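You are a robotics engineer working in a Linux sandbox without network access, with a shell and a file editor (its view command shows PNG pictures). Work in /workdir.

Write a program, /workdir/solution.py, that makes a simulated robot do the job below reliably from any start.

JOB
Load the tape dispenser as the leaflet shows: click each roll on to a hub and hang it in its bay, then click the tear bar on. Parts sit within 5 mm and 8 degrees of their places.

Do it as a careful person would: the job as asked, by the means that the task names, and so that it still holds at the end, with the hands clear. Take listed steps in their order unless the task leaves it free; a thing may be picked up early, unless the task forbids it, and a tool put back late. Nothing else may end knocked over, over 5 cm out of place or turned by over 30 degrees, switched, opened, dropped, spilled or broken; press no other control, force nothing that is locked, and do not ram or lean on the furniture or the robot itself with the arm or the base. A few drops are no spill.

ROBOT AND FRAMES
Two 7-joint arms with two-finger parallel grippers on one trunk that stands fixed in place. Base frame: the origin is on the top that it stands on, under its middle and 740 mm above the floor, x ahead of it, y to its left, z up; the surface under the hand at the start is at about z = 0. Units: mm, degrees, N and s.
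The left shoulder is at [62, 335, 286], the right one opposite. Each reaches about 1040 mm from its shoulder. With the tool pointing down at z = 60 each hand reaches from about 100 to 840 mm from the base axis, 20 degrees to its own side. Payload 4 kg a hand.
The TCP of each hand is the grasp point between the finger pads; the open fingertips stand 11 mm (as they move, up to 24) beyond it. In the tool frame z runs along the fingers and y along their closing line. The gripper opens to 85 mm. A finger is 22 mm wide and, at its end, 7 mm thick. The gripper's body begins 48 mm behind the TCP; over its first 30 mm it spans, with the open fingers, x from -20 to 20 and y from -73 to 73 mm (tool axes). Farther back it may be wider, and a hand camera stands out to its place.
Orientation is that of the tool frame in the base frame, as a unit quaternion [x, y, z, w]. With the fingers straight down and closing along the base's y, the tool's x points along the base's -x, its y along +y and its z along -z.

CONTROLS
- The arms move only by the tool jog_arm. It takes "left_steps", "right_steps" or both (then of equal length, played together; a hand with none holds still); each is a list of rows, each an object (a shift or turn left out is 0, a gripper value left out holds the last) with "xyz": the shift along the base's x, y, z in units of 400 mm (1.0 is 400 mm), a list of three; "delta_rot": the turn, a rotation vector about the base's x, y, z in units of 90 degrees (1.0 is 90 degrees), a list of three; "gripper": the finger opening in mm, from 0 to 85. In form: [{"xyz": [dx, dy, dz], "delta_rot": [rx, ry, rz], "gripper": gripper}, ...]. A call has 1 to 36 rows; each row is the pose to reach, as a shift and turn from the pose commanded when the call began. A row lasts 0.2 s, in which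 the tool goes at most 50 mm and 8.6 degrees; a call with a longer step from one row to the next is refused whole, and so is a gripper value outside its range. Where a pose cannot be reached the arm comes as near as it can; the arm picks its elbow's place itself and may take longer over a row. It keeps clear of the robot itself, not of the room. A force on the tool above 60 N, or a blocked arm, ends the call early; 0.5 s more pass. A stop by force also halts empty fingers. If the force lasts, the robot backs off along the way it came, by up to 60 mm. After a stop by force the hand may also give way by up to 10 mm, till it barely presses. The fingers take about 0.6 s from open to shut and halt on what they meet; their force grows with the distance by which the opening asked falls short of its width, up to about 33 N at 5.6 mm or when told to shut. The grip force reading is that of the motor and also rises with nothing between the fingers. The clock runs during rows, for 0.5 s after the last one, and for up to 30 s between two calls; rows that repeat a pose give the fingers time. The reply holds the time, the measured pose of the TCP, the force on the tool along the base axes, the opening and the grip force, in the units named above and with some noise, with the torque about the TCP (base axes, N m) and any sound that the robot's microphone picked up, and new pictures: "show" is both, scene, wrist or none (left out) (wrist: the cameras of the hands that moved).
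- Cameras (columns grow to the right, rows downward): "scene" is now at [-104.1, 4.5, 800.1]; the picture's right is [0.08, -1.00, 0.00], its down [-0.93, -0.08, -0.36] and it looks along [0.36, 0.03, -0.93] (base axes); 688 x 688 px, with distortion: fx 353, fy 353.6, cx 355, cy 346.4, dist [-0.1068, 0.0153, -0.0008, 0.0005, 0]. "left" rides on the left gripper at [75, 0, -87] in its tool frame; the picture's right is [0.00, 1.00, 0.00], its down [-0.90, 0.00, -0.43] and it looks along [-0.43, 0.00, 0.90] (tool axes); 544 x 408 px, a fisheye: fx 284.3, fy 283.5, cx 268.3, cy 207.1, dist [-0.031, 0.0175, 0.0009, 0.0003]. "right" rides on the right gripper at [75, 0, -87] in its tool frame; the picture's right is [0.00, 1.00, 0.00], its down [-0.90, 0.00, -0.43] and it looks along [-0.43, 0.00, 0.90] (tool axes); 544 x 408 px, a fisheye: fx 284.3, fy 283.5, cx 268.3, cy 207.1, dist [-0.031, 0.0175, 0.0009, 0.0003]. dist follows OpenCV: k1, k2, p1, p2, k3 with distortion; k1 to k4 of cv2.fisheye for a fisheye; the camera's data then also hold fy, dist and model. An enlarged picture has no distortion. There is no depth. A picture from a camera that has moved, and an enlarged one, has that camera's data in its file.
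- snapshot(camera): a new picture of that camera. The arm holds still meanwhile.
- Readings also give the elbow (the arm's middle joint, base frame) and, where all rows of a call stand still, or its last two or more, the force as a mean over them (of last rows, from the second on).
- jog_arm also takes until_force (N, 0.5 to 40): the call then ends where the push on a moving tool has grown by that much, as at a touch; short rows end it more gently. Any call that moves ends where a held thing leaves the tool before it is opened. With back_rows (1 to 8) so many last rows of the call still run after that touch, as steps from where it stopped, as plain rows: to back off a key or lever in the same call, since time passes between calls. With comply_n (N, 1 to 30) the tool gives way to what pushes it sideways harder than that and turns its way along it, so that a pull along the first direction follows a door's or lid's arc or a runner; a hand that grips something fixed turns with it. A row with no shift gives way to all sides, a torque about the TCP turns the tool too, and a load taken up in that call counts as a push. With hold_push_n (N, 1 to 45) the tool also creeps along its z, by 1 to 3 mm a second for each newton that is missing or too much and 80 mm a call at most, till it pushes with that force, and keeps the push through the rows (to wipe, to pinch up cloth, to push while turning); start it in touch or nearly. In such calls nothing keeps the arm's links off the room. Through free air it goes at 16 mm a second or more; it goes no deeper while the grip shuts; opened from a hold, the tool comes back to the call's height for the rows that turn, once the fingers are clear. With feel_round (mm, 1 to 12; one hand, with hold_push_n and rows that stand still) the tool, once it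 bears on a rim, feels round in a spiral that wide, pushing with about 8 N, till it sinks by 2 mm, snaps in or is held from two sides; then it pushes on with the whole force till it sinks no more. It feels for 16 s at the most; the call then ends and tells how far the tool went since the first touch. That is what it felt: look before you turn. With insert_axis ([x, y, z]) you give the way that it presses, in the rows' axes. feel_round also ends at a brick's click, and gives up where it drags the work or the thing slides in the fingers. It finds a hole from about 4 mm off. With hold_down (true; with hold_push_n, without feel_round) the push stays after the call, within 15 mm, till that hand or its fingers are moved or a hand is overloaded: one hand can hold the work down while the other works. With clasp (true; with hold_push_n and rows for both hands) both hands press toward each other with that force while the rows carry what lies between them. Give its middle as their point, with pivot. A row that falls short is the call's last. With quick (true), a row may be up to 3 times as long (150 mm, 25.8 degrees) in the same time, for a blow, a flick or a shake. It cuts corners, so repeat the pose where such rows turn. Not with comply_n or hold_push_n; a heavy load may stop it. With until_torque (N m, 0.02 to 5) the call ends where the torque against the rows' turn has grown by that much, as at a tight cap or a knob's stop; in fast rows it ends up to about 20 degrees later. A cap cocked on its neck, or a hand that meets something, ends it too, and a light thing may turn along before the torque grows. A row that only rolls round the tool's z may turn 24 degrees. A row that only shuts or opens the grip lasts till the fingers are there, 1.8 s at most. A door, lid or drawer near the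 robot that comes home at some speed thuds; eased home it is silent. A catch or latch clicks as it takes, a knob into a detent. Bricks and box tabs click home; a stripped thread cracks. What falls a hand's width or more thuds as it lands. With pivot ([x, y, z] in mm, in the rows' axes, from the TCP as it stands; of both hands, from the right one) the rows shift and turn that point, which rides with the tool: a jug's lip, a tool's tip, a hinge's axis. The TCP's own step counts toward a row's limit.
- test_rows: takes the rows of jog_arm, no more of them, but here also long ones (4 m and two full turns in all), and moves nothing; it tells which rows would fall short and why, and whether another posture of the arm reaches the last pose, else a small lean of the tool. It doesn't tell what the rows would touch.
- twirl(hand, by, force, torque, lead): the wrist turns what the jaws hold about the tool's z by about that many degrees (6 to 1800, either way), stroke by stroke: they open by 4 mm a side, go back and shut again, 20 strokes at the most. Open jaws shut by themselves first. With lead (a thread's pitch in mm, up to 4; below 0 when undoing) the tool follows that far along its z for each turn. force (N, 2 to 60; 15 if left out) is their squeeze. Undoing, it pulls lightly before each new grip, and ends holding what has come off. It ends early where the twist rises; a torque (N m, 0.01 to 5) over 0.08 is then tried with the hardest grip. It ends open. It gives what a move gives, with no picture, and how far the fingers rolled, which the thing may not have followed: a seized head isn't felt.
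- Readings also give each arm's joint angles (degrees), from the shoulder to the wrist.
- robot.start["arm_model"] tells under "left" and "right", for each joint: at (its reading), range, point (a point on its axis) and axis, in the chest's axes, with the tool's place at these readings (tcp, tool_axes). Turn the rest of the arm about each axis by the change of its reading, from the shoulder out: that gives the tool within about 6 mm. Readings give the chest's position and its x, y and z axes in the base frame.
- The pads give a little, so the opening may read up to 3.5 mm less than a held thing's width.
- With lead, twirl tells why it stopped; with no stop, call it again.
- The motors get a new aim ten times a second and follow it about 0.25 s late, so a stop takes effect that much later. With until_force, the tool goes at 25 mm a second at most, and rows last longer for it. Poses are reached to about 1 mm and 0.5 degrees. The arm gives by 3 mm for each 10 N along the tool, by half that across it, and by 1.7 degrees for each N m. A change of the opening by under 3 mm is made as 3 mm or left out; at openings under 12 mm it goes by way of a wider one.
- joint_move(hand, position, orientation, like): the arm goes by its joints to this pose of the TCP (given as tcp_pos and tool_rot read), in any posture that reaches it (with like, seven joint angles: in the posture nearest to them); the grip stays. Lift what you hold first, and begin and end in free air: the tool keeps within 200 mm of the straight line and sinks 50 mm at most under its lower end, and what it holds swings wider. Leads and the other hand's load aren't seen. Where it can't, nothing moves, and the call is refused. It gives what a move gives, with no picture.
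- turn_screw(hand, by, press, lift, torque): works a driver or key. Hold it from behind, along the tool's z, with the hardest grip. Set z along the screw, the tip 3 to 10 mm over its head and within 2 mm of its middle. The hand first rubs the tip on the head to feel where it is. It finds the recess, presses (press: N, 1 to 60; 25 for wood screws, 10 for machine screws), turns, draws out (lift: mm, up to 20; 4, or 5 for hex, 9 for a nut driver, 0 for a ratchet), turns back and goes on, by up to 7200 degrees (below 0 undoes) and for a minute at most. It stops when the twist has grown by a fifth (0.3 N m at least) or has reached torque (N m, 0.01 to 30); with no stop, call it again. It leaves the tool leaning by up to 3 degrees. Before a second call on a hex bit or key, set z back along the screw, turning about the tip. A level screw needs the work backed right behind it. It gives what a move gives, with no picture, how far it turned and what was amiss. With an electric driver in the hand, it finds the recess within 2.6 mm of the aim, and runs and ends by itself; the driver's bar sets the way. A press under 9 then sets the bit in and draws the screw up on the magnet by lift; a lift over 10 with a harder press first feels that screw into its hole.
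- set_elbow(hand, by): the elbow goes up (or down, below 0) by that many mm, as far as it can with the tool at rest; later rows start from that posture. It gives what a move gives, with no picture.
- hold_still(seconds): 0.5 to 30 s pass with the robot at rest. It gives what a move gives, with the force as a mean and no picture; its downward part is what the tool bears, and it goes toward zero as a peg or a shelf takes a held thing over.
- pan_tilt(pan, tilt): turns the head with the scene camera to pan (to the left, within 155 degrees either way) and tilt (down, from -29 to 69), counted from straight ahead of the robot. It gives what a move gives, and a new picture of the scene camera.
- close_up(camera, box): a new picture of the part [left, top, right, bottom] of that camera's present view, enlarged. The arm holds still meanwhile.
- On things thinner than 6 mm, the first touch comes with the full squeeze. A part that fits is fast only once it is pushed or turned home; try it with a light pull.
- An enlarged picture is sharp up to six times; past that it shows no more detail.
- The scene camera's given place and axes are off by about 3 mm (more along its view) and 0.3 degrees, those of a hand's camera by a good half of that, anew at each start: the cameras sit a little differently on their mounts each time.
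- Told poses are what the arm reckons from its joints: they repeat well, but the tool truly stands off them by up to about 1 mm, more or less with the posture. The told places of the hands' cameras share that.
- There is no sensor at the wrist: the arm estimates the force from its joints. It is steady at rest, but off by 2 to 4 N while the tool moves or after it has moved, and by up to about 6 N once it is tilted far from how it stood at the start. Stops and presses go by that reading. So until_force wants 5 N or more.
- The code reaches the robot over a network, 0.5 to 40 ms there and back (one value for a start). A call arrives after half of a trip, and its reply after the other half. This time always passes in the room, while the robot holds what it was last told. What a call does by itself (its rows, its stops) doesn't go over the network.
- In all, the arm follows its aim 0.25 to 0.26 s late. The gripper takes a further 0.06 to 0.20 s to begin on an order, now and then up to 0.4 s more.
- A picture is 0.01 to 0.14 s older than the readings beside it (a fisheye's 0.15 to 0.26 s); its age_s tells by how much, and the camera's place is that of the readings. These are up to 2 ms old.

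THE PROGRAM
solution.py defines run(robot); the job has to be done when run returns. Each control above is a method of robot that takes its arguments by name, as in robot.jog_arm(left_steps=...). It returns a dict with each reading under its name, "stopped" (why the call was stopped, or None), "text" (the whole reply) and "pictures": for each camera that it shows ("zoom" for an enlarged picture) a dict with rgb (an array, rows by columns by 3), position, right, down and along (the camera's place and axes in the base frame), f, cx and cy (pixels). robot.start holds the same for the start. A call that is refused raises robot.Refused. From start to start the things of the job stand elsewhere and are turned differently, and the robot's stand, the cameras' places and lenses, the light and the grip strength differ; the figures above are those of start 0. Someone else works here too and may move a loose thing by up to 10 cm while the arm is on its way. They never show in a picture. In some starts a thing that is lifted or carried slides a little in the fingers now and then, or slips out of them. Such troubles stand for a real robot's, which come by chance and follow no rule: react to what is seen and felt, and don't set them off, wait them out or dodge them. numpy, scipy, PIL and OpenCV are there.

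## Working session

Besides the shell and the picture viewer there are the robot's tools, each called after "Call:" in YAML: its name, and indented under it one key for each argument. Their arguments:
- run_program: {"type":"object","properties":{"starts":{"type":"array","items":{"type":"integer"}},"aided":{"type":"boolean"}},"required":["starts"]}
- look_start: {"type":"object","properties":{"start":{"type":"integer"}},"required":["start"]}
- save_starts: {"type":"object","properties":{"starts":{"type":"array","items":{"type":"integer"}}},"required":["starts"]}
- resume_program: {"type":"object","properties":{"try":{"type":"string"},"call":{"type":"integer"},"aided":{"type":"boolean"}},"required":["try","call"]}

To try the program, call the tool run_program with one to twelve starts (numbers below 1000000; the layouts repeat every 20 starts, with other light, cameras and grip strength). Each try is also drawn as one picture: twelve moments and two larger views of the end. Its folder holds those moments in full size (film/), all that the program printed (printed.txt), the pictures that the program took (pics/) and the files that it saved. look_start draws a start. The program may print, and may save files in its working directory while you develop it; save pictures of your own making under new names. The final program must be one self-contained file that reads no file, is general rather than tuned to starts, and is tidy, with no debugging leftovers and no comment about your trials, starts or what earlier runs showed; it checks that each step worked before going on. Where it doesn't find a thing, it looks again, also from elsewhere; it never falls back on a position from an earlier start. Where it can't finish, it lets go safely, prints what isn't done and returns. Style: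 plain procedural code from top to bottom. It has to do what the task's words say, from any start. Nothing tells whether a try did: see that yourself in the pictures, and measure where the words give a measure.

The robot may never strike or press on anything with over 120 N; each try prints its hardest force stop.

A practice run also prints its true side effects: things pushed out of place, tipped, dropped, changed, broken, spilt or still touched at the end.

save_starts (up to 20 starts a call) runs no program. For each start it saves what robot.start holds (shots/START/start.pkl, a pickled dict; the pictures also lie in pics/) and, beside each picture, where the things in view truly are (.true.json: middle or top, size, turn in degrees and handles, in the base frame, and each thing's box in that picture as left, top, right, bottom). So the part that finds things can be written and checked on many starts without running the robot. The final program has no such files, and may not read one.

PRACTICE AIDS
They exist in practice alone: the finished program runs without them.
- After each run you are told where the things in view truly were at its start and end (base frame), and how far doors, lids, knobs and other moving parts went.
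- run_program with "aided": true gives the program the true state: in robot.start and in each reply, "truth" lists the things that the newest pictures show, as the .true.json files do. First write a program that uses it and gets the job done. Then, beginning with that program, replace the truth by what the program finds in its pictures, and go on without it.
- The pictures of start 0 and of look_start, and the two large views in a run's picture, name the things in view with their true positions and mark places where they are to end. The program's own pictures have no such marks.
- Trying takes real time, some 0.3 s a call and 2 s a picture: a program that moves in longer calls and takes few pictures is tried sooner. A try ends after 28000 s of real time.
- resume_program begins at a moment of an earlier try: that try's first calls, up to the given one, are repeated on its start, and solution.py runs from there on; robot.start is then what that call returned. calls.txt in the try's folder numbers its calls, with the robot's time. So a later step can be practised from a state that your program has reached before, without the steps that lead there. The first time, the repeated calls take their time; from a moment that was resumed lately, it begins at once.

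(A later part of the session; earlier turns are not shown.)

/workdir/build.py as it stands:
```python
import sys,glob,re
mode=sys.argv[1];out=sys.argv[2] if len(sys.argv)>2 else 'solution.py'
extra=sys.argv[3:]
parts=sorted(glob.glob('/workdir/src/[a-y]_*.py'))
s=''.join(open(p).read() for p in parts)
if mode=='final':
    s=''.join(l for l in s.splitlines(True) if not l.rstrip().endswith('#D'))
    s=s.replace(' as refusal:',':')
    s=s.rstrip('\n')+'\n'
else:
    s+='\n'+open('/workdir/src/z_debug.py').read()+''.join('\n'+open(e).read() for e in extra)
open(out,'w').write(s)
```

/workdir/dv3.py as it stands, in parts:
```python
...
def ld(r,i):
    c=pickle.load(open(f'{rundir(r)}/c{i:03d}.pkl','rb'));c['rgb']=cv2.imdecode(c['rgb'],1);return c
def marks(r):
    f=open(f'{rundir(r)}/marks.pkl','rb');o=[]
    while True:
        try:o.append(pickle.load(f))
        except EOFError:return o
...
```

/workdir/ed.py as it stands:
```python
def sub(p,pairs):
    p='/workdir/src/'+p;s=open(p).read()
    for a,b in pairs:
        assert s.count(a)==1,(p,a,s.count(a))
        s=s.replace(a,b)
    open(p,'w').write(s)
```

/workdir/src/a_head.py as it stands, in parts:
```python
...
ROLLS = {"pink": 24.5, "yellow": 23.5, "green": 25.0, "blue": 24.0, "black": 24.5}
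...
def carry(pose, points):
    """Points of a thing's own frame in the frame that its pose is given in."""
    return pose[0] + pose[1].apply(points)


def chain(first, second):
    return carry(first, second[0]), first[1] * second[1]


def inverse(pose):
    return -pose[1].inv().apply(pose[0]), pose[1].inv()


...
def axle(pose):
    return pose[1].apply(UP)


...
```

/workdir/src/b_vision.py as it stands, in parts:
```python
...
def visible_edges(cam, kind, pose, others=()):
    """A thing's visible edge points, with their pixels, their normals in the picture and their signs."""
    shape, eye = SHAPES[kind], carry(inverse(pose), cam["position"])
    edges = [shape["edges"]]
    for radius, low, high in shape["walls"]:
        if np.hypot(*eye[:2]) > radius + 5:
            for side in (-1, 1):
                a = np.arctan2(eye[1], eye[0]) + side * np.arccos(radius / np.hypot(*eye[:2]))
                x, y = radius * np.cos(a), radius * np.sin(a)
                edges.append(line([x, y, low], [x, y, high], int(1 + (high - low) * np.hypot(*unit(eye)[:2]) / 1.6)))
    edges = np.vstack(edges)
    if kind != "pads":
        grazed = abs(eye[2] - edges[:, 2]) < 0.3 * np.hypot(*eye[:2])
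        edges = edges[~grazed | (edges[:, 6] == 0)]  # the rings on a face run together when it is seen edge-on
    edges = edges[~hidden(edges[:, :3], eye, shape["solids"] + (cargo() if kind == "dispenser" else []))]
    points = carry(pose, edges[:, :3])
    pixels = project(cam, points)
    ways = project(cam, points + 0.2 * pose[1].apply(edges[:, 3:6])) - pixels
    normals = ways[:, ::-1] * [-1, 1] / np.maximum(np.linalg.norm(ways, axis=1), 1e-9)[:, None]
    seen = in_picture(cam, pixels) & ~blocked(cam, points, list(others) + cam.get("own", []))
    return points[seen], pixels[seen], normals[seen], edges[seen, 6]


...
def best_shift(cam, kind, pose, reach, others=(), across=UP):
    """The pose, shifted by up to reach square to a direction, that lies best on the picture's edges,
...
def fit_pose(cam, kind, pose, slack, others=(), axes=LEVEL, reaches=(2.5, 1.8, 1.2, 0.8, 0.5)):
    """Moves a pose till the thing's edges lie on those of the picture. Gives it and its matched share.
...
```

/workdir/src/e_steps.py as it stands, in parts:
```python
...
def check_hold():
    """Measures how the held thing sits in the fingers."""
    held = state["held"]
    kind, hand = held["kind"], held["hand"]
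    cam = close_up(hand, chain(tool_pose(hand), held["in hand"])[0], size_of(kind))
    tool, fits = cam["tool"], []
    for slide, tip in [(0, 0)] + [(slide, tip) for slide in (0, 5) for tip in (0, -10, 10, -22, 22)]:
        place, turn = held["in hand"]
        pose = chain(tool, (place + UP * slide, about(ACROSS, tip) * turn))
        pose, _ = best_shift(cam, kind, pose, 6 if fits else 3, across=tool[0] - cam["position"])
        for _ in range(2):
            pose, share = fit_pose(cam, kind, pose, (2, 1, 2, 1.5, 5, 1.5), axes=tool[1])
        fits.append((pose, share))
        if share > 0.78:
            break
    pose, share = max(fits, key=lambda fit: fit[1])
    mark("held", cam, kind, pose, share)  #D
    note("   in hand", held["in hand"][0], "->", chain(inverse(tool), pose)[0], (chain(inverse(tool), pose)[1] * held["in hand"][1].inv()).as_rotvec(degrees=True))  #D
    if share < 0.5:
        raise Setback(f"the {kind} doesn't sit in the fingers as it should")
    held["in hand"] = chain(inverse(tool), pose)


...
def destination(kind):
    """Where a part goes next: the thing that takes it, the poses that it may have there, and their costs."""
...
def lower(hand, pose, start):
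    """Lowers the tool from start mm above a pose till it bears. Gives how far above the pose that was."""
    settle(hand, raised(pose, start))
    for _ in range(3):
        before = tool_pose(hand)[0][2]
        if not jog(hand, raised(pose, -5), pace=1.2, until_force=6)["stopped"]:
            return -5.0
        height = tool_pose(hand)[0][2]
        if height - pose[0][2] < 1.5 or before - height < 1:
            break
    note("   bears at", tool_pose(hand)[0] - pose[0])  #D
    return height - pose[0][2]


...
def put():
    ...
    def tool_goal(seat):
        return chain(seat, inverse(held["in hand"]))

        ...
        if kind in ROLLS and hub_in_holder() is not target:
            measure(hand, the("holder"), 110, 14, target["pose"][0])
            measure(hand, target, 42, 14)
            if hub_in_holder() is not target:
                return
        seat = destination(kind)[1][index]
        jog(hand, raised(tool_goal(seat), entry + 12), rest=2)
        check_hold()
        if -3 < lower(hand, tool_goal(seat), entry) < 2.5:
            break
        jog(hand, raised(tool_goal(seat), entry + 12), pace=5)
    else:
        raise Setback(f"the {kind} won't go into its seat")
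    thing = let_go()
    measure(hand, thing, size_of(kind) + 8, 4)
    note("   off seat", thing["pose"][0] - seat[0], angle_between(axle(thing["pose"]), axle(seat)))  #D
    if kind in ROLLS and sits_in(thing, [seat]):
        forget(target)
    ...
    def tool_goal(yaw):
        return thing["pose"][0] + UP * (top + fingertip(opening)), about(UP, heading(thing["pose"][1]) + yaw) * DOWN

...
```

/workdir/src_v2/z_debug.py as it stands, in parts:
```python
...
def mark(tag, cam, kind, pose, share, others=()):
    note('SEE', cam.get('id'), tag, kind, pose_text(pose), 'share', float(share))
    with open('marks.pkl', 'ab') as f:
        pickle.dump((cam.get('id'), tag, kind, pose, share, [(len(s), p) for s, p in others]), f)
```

```bash
cd /workdir && sed -n '640,760p' runs/025_start55/log.txt | grep "SEE.*black\|in hand\|bears\|STEP\|off seat\|locate disp\|SETB" | cut -c1-170; cat dv3.py | head -30; python3 dv3.py 025_start55 3 0.8 115 116 117 118 120 122
```

```text
SEE 132 locate dispenser [444.5  12.7   0.9] tilt 0.0 toward -175 yaw -83.8 share 0.69
SEE 133 held black loaded [468.1 -70.7  95. ] tilt 90.1 toward -84 yaw -40.8 share 0.83
   in hand [ 4.83  0.22 19.19] -> [ 4.79  0.01 19.22] [-0.02 -0.02  0.03]
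   bears at [-0.03 -0.17 31.46]
SEE 134 locate dispenser [444.3  13.    0.9] tilt 0.1 toward -161 yaw -83.8 share 0.66
SEE 135 held black loaded [467.4 -70.1  94. ] tilt 90.0 toward -84 yaw 95.7 share 0.83
   in hand [ 4.79  0.01 19.22] -> [ 4.69 -0.04 19.36] [ 0.05 -0.01 -0.06]
   bears at [ 0.25 -0.54 31.08]
SEE 136 locate dispenser [444.5  12.9   1.3] tilt 0.0 toward -167 yaw -83.8 share 0.69
SEE 137 held black loaded [467.8 -69.9  95.5] tilt 90.0 toward -84 yaw 5.9 share 0.81
   in hand [ 4.69 -0.04 19.36] -> [ 4.81 -0.03 19.24] [-0.01  0.01  0.02]
   bears at [-0.14 -0.39 30.9 ]
SETBACK 689.3 the black loaded won't go into its seat
STEP black held black loaded
   bears at [ 0.58  0.23 -0.41]
SETBACK 721.8 the black loaded had to be laid down
SEE 155 confirm black loaded [ 357.  -153.1   18.7] tilt 25.1 toward 117 yaw 2.4 share 0.95
STEP black held None
SEE 157 locate black loaded [ 357.5 -153.9   19.1] tilt 25.0 toward 118 yaw 2.6 share 0.94
SEE 158 locate black loaded [ 357.7 -153.7   19.1] tilt 25.1 toward 118 yaw 2.6 share 0.97
SEE 159 held black loaded [ 357.  -153.9   78.7] tilt 24.9 toward 118 yaw 2.5 share 0.9
   in hand [-5.02  0.89 16.85] -> [-5.2   0.   17.24] [-0.04  0.12 -0.13]
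STEP black held black loaded
SEE 160 locate dispenser [444.4  12.7   0.4] tilt 0.0 toward 89 yaw -83.8 share 0.72
SEE 161 held black loaded [467.5 -70.3  94. ] tilt 89.9 toward -84 yaw -174.0 share 0.87
   in hand [-5.2   0.   17.24] -> [-5.17 -0.02 17.24] [-0.01 -0.14 -0.04]
   bears at [ 0.36  0.21 -0.59]
SEE 162 locate black loaded [468.  -70.2  45. ] tilt 90.1 toward -84 yaw -173.9 share 0.89
   off seat [-0.03  0.   -0.24] 0.12
STEP bar held None
import pickle,glob,sys,json,os,subprocess
import numpy as np,cv2
from PIL import Image
subprocess.run('python3 /workdir/build.py dev /tmp/sol_dev.py',shell=True)
exec(open('/tmp/sol_dev.py').read())
def note(*a): 
    if state.get('verbose'): print(*[round(x,2) if isinstance(x,float) else x for x in a])
def mark(tag,cam,kind,pose,share,others=()): note('SEE',tag,kind,pose_text(pose),share)
def keep(c): return c
state.update(things=[],held=None,placed=set())
def rundir(r):
    g=sorted(glob.glob(f'/workdir/runs/{r}*'));return g[0]
def ld(r,i):
    c=pickle.load(open(f'{rundir(r)}/c{i:03d}.pkl','rb'));c['rgb']=cv2.imdecode(c['rgb'],1);return c
def marks(r):
    f=open(f'{rundir(r)}/marks.pkl','rb');o=[]
    while True:
        try:o.append(pickle.load(f))
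        except EOFError:return o
def overlay(c,kind,pose,s=1,im=None,col=(255,0,0),others=()):
    if im is None: im=cv2.resize(c['rgb'],None,fx=s,fy=s,interpolation=cv2.INTER_CUBIC)
    P,q,n,sg=visible_edges(c,kind,pose,others)
    for a in (q+.5)*s-.5: cv2.circle(im,tuple(np.round(a*16).astype(int)),14,col,-1,cv2.LINE_AA,4)
    return im
def sheet(ims,cols,out='/workdir/v/m.png',scale=1):
    h=max(i.shape[0] for i in ims);w=max(i.shape[1] for i in ims);M=np.zeros((h*((len(ims)+cols-1)//cols),w*cols,3),np.uint8)
    for k,i in enumerate(ims): M[k//cols*h:k//cols*h+i.shape[0],k%cols*w:k%cols*w+i.shape[1]]=i
    if scale!=1: M=cv2.resize(M,None,fx=scale,fy=scale,interpolation=cv2.INTER_AREA)
    Image.fromarray(M).save(out)
def show(r,ids,cols=3,scale=1,over=True):
```

View /workdir/v/m.png

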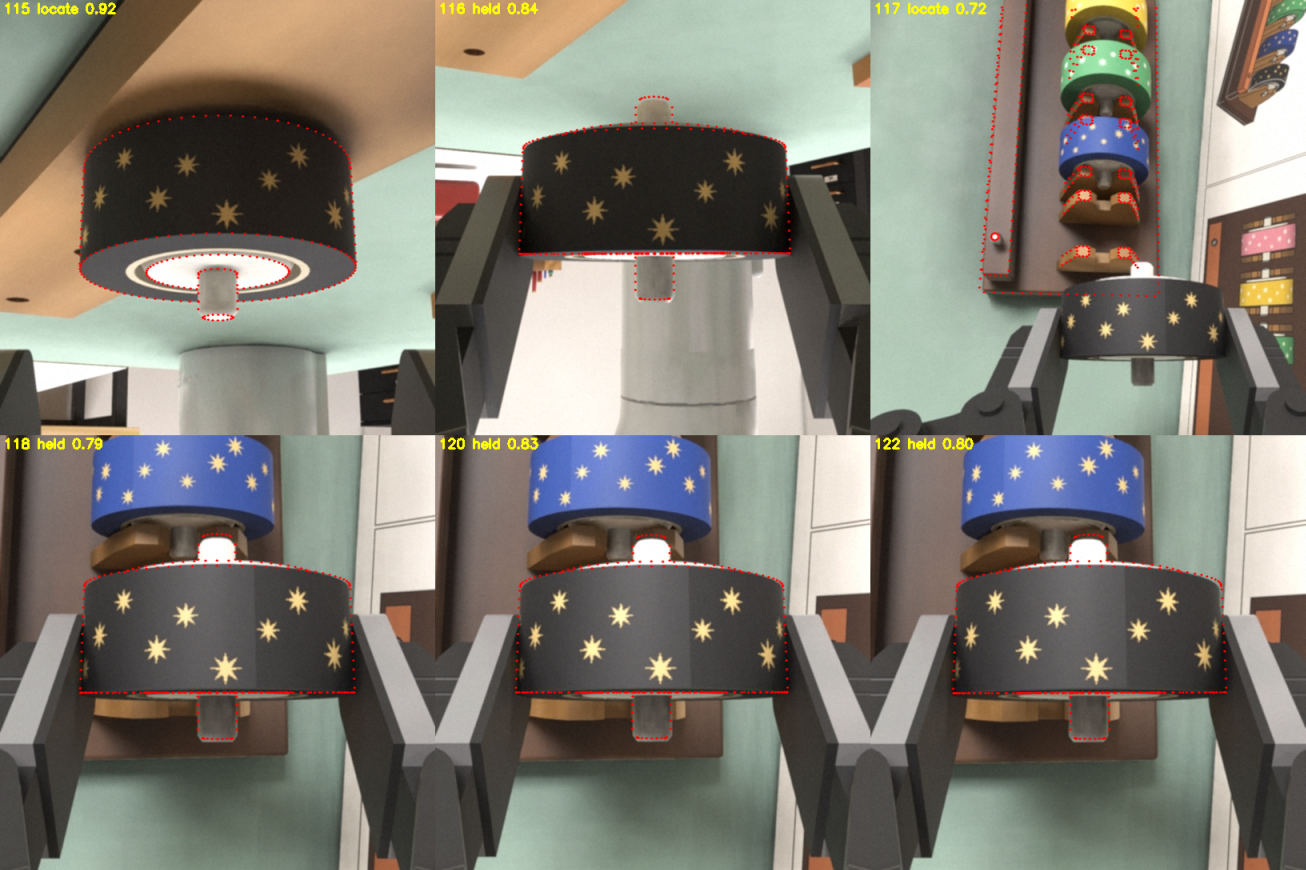

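```bash
cd /workdir && cat > t15.py <<'E'
import sys,re
src=open('dv3.py').read().split("if __name__")[0]
sys.argv=['x'];exec(src)
rows=[]
for d in sorted(glob.glob('runs/017*')+glob.glob('runs/025*')):
    r=d.split('/')[1];L=open(d+'/log.txt').read().split('\n')
    M={m[0]:m for m in marks(r) if m[1]=='held'}
    step=None
    for i,l in enumerate(L):
        if l.startswith('STEP'): step=l
        if l.startswith('SEE') and ' held ' in l and step.endswith('None'):
            m=M[int(l.split()[1])];kind=m[2]
            if kind=='bar':continue
            v=[np.array(list(map(float,x.split()))) for x in re.findall(r'\[([^\]]*)\]',L[i+1])]
            c=ld(r,m[0]);tool=c['tool'];ih=chain(inverse(tool),m[3])
            ih0=(v[0],Rot.from_rotvec(v[2],degrees=True).inv()*ih[1])
            pose=chain(tool,ih0);pose,_=best_shift(c,kind,pose,3,across=tool[0]-c['position'])
            for _ in range(2): pose,share=fit_pose(c,kind,pose,(2,1,2,1.5,5,1.5),axes=tool[1])
            n=chain(inverse(tool),pose);eye=carry(inverse(chain(tool,ih0)),c['position'])
            rows.append((r,m[0],kind,eye[2],v[2][1],(n[1]*ih0[1].inv()).as_rotvec(degrees=True)[1],np.linalg.norm((v[1]-v[0])[[0,2]]),np.linalg.norm((n[0]-v[0])[[0,2]]),m[4],share))
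for g,f in (('loaded',lambda k:'loaded' in k),('hub',lambda k:k=='hub'),('roll',lambda k:k in ROLLS)):
    A=np.array([x[3:] for x in rows if f(x[2])]);print(g,len(A),'tilt old/new p50,p95,max',*[np.percentile(abs(A[:,j]),[50,95,100]).round(2) for j in (1,2,3,4)],'share min',A[:,5:].min(0))
for x in rows:
    if max(abs(x[4]),abs(x[5]))>1.0: print(*x[:3],np.round(x[3:],2))
E
tail -5 dv3.py; python3 - <<'E'
from ed import sub
sub('b_vision.py',[('''        grazed = abs(eye[2] - edges[:, 2]) < 0.3 * np.hypot(*eye[:2])
        edges = edges[~grazed | (edges[:, 6] == 0)]  # the rings on a face run together when it is seen edge-on
''','''        # On a face that is seen nearly edge-on, the inner rings and then the far rim run into the near rim.
        slant = abs(eye[2] - edges[:, 2]) / max(np.hypot(*eye[:2]), 1e-9)
        edges = edges[slant >= np.where(edges[:, 6] != 0, 0.3, np.where(edges[:, :2] @ eye[:2] < 0, 0.1, 0))]
''')])
E
python3 t15.py
```

```text
    ids=[]
    for a in sys.argv[4:]:
        if a=='raw':continue
        ids+=list(range(int(a.split('-')[0]),int(a.split('-')[-1])+1))
    show(sys.argv[1],ids,int(sys.argv[2]),float(sys.argv[3]),'raw' not in sys.argv)
loaded 101 tilt old/new p50,p95,max [0.05 0.27 2.63] [0.05 0.27 0.67] [0.31 0.68 0.99] [0.32 0.68 0.99] share min [0.82 0.83]
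hub 104 tilt old/new p50,p95,max [0.07 0.35 9.71] [0.07 0.32 0.56] [0.38 1.1  3.64] [0.36 1.04 1.37] share min [0.74 0.7 ]
roll 101 tilt old/new p50,p95,max [0.16 0.49 1.87] [0.16 0.5  1.87] [0.29 0.85 3.54] [0.29 0.85 3.54] share min [0.84 0.85]
025_start49 72 green [134.34  -1.87  -1.87   0.15   0.16   0.96   0.96]
025_start51 27 hub [129.52  -9.71  -0.37   3.64   0.69   0.74   0.7 ]
025_start55 116 black loaded [14.85  2.63  0.38  0.79  0.59  0.84  0.92]
```

```bash
cd /workdir && python3 dv3.py 025_start51 3 0.8 24 26 27 && sed -n '684,800p' runs/025_start51/log.txt | grep "locate hub\|held hub\|in hand\|STEP\|SETB\|confirm hub.*0\.[5-9]\|onward\|ranked" | cut -c1-190
```

```text
STEP black held None
ranked 68 [(101.4, 'right', 17), (101.5, 'right', 17), (101.7, 'left', 17)] [ 39.  32. -20. 114.  21.  52.  61.]
SEE 186 locate hub [275.7 -97.8  15.8] tilt 102.0 toward 44 yaw -60.5 share 0.93
SEE 187 locate hub [275.6 -97.7  16.2] tilt 102.3 toward 44 yaw -61.0 share 0.9
SETBACK 783.5 the fingers missed the hub
SEE 198 confirm hub [118.2 610.5  16.4] tilt 7.0 toward 138 yaw 0.5 share 0.14
SEE 200 confirm hub [620.8 442.3  18.2] tilt 4.7 toward -51 yaw 0.2 share 0.14
SEE 202 confirm hub [  27.6 -308.2   16.3] tilt 89.8 toward 19 yaw -70.7 share 0.26
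SEE 204 confirm hub [476.7  -0.5  21.3] tilt 54.5 toward 3 yaw 0.2 share 0.39
SEE 205 confirm hub [ 278.5 -102.1   17. ] tilt 102.1 toward 44 yaw -60.6 share 0.87
STEP black held None
ranked 58 [(101.2, 'right', 17), (101.3, 'right', 17), (101.6, 'left', 17)] [ 39.  32. -20. 115.  21.  52.  62.]
SEE 207 locate hub [ 278.9 -102.1   16. ] tilt 101.9 toward 44 yaw -60.3 share 0.93
SEE 208 locate hub [ 278.7 -102.2   16. ] tilt 102.1 toward 44 yaw -60.8 share 0.92
SEE 209 held hub [ 278.7 -102.3   76.1] tilt 101.5 toward 43 yaw -61.1 share 0.8
   in hand [ 0.21 -0.14 19.97] -> [ 0.06  0.03 20.22] [-0.21  0.03  1.05]
STEP black held hub
ranked 547 [(59.9, 'right', 104), (60.0, 'right', 104), (60.3, 'right', 104)] [ 58.  29.  14. 113. -11.  39.  53.]
SETBACK 851.9 the hub had to be laid down
SEE 219 confirm hub [332.8 -12.9  16.6] tilt 101.9 toward -19 yaw 100.4 share 0.83
STEP black held None
onward {'left': [22.7, 15.5, 15.3, 16.6, 16.4, 19.3, 18.6, 33.1, 21.2, inf, inf, inf, inf], 'right': [14.2, 14.8, 14.6, 16.7, 16.0, 22.2, 18.3, 36.1, 20.8, inf, inf, inf, inf]}
ranked 35 [(113.2, 'right', 287), (113.3, 'right', 287), (113.5, 'left', 287)] [ 17.  37. -32. 108.   9.  41. 110.]
SEE 221 locate hub [332.9 -13.1  15.9] tilt 102.0 toward -19 yaw 100.7 share 0.89
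SEE 222 locate hub [333.1 -13.2  16. ] tilt 102.0 toward -19 yaw 100.6 share 0.89
SEE 223 held hub [332.9 -13.5  76.1] tilt 101.8 toward -19 yaw 100.2 share 0.86
   in hand [ 4.44  0.02 17.26] -> [ 4.44  0.01 17.77] [ 0.   -0.37 -0.13]
STEP black held hub
ranked 453 [(46.4, 'right', 111), (46.6, 'right', 111), (47.4, 'right', 122)] [66. 47. -8. 94. 36. 74. 26.]
```

View /workdir/v/m.png

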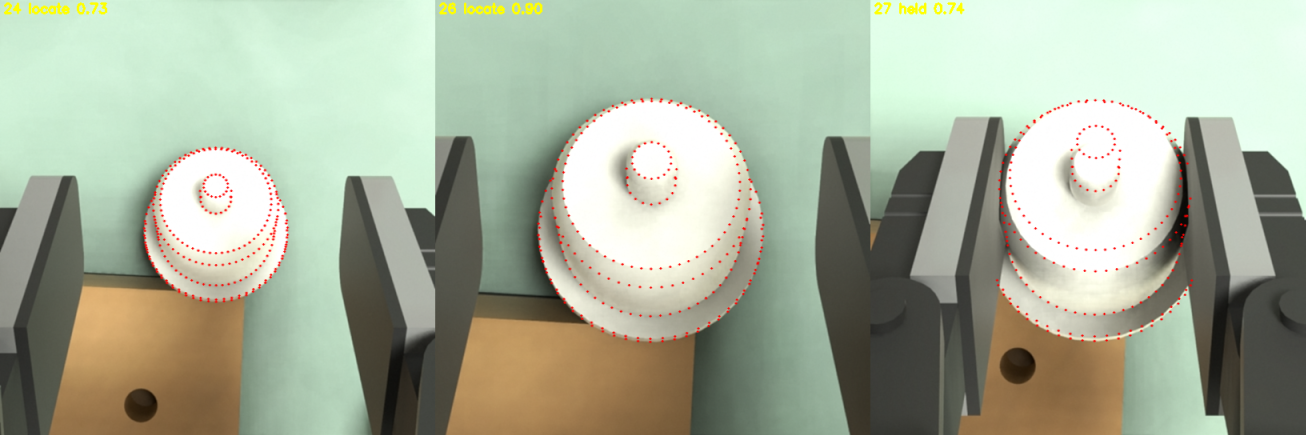

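```bash
cd /workdir && python3 - <<'E'
from ed import sub
sub('e_steps.py',[
('''    """Measures how the held thing sits in the fingers."""
''','''    """Measures how the held thing sits in the fingers: as it did, unless another way fits clearly better."""
'''),
('''    pose, share = max(fits, key=lambda fit: fit[1])
    mark("held"''','''    pose, share = max(fits, key=lambda fit: fit[1] + 0.08 * (fit is fits[0]))
    mark("held"'''),
('''    for _ in range(3):
        seat = destination(kind)[1][index]
        place, turn = raised''','''    for aside in (0, 1.2, -1.2):  # a roll that catches on a cheek is tried a little to either side
        seat = destination(kind)[1][index]
        place, turn = raised'''),
('''        if -3 < lower(hand, tool_goal(seat), entry) < 2.5:
''','''        if -3 < lower(hand, tool_goal((seat[0] + aside * axle(seat) * [1, 1, 0], seat[1])), entry) < 2.5:
'''),
])
E
grep -h -B1 "in hand" runs/0{15,16,17,18,25}*/log.txt | python3 -c "
import sys,re
L=sys.stdin.read().split('\n')
for a,b in zip(L,L[1:]):
    if 'in hand' in b and a.startswith('SEE'):
        v=[list(map(float,x.split())) for x in re.findall(r'\[([^\]]*)\]',b)]
        dd=max(abs(x-y) for x,y in zip(v[0],v[1]));rr=max(map(abs,v[2]))
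        if dd>2 or rr>3 or float(a.split()[-1])<0.7: print(a.split()[1:5],a.split()[-1],round(dd,1),rr)
"; sed -n '686,697p' runs/025_start51/log.txt | cut -c1-200; sed -n '800,850p' runs/025_start51/log.txt | grep "locate hub\|held hub\|in hand\|STEP\|SETB\|confirm hub.*0\.[5-9]\|onward\|ranked" | cut -c1-190
```

```text
['62', 'held', 'hub', '[264.9'] 0.8 6.2 0.28
['66', 'held', 'green', '[428.3'] 0.93 2.4 0.71
['33', 'held', 'pink', '[117.9'] 0.97 4.1 2.09
['106', 'held', 'hub', '['] 0.64 0.3 0.36
['34', 'held', 'pink', '[266.7'] 0.96 3.6 0.34
['124', 'held', 'yellow', 'loaded'] 0.93 2.0 3.12
['43', 'held', 'hub', '[263.3'] 0.8 3.7 0.18
['27', 'held', 'pink', '[285.9'] 0.96 3.5 0.13
['42', 'held', 'hub', '[265.2'] 0.9 3.6 0.3
['85', 'held', 'green', '[270.6'] 0.95 5.1 2.0
['129', 'held', 'hub', '[262.5'] 0.66 0.4 0.09
['27', 'held', 'hub', '[168.3'] 0.74 2.8 9.71
['124', 'held', 'bar', '['] 0.78 2.4 3.1
    770.7 joint r [338.6, 69.1, 235.2] [-69.6, 25.0, 3.2] F [2.5, 0.3, 0.1] g 59.5 j [-1, 36, -66, 101, 20, 46, 43] like [-1, 36, -67, 100, 20, 47, 43]   
    772.4 joint r [305.0, -16.0, 236.0] [-55.9, 4.5, -2.4] F [2.1, 1.7, -1.2] g 59.5 j [15, 24, -46, 99, 13, 65, 60] like [15, 24, -47, 99, 13, 65, 60]   
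    774.2 joint r [276.7, -93.1, 94.5] [-44.2, -9.1, -12.3] F [0.7, -0.3, -0.9] g 59.5 j [39, 32, -21, 114, 22, 52, 61] like [39, 32, -20, 114, 21, 52, 61]   
    775.2 jog_a r [276.7, -93.0, 94.5] [-44.2, -9.1, -12.3] F [0.9, -0.2, -0.9] g 51.6   
SEE 186 locate hub [275.7 -97.8  15.8] tilt 102.0 toward 44 yaw -60.5 share 0.93
    776.7 jog_a r [276.4, -92.6, 60.9] [-44.2, -9.1, -12.3] F [1.1, 0.0, -0.5] g 51.6   
SEE 187 locate hub [275.6 -97.7  16.2] tilt 102.3 toward 44 yaw -61.0 share 0.9
    778.8 jog_a r [276.4, -92.6, 34.8] [-44.7, -9.1, -12.4] F [2.0, -0.4, 0.1] g 51.6 {'until_force': 8}  
    779.9 jog_a r [276.5, -92.5, 34.9] [-44.2, -9.1, -12.3] F [2.6, -0.6, -0.1] g 51.6   
    781.9 jog_a r [277.0, -91.8, 41.6] [-44.4, -9.0, -12.5] F [-0.3, -0.9, 16.5] g 20.8   
    783.5 jog_a r [277.1, -92.0, 41.6] [-44.4, -8.8, -12.3] F [2.7, -0.1, -1.2] g 50.8   
SETBACK 783.5 the fingers missed the hub
SETBACK 898.6 the hub had to be laid down
SEE 233 confirm hub [324.2 -28.2  18.8] tilt 27.6 toward -50 yaw 2.1 share 0.87
STEP black held None
onward {'left': [22.7, 15.5, 15.3, 16.6, 16.4, 19.3, 18.6, 32.6, 21.2, inf, inf, inf, inf], 'right': [14.2, 14.7, 14.6, 16.7, 16.0, 21.2, 18.3, 35.8, 20.8, inf, inf, inf, inf]}
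ranked 334 [(25.6, 'right', 93), (25.7, 'right', 93), (26.0, 'right', 93)] [ 35.  30. -21. 113.  21.  39.  63.]
SEE 235 locate hub [325.7 -29.8  17.5] tilt 27.7 toward -50 yaw 2.1 share 0.84
SEE 236 locate hub [326.1 -30.   17.8] tilt 27.7 toward -50 yaw 2.1 share 0.87
SEE 237 held hub [326.4 -31.   77.3] tilt 27.9 toward -49 yaw 2.2 share 0.93
   in hand [ 2.13  0.01 21.54] -> [ 1.22 -0.03 21.85] [ 0.25  0.07 -0.14]
STEP black held hub
ranked 151 [(16.8, 'right', 6), (17.0, 'right', 19), (17.2, 'right', 19)] [ 89.  29.   7. 124.  79.  15.  66.]
SEE 239 held hub [216.1 135.4  49.3] tilt 0.3 toward -6 yaw 89.8 share 0.89
   in hand [ 1.22 -0.03 21.85] -> [ 1.24  0.01 21.76] [-0.03 -0.03  0.02]
```

```bash
cd /workdir && python3 build.py final solution.py && python3 -c "import solution" && awk 'length>120{print FILENAME": "FNR}' solution.py; grep -c "" solution.py; grep -n "open(\|pickle\|note(\|mark(" solution.py; cp solution.py final_v2.py; md5sum solution.py
```

```text
1514
82cdc2e78b757233ead17a256c29f00d  solution.py
```

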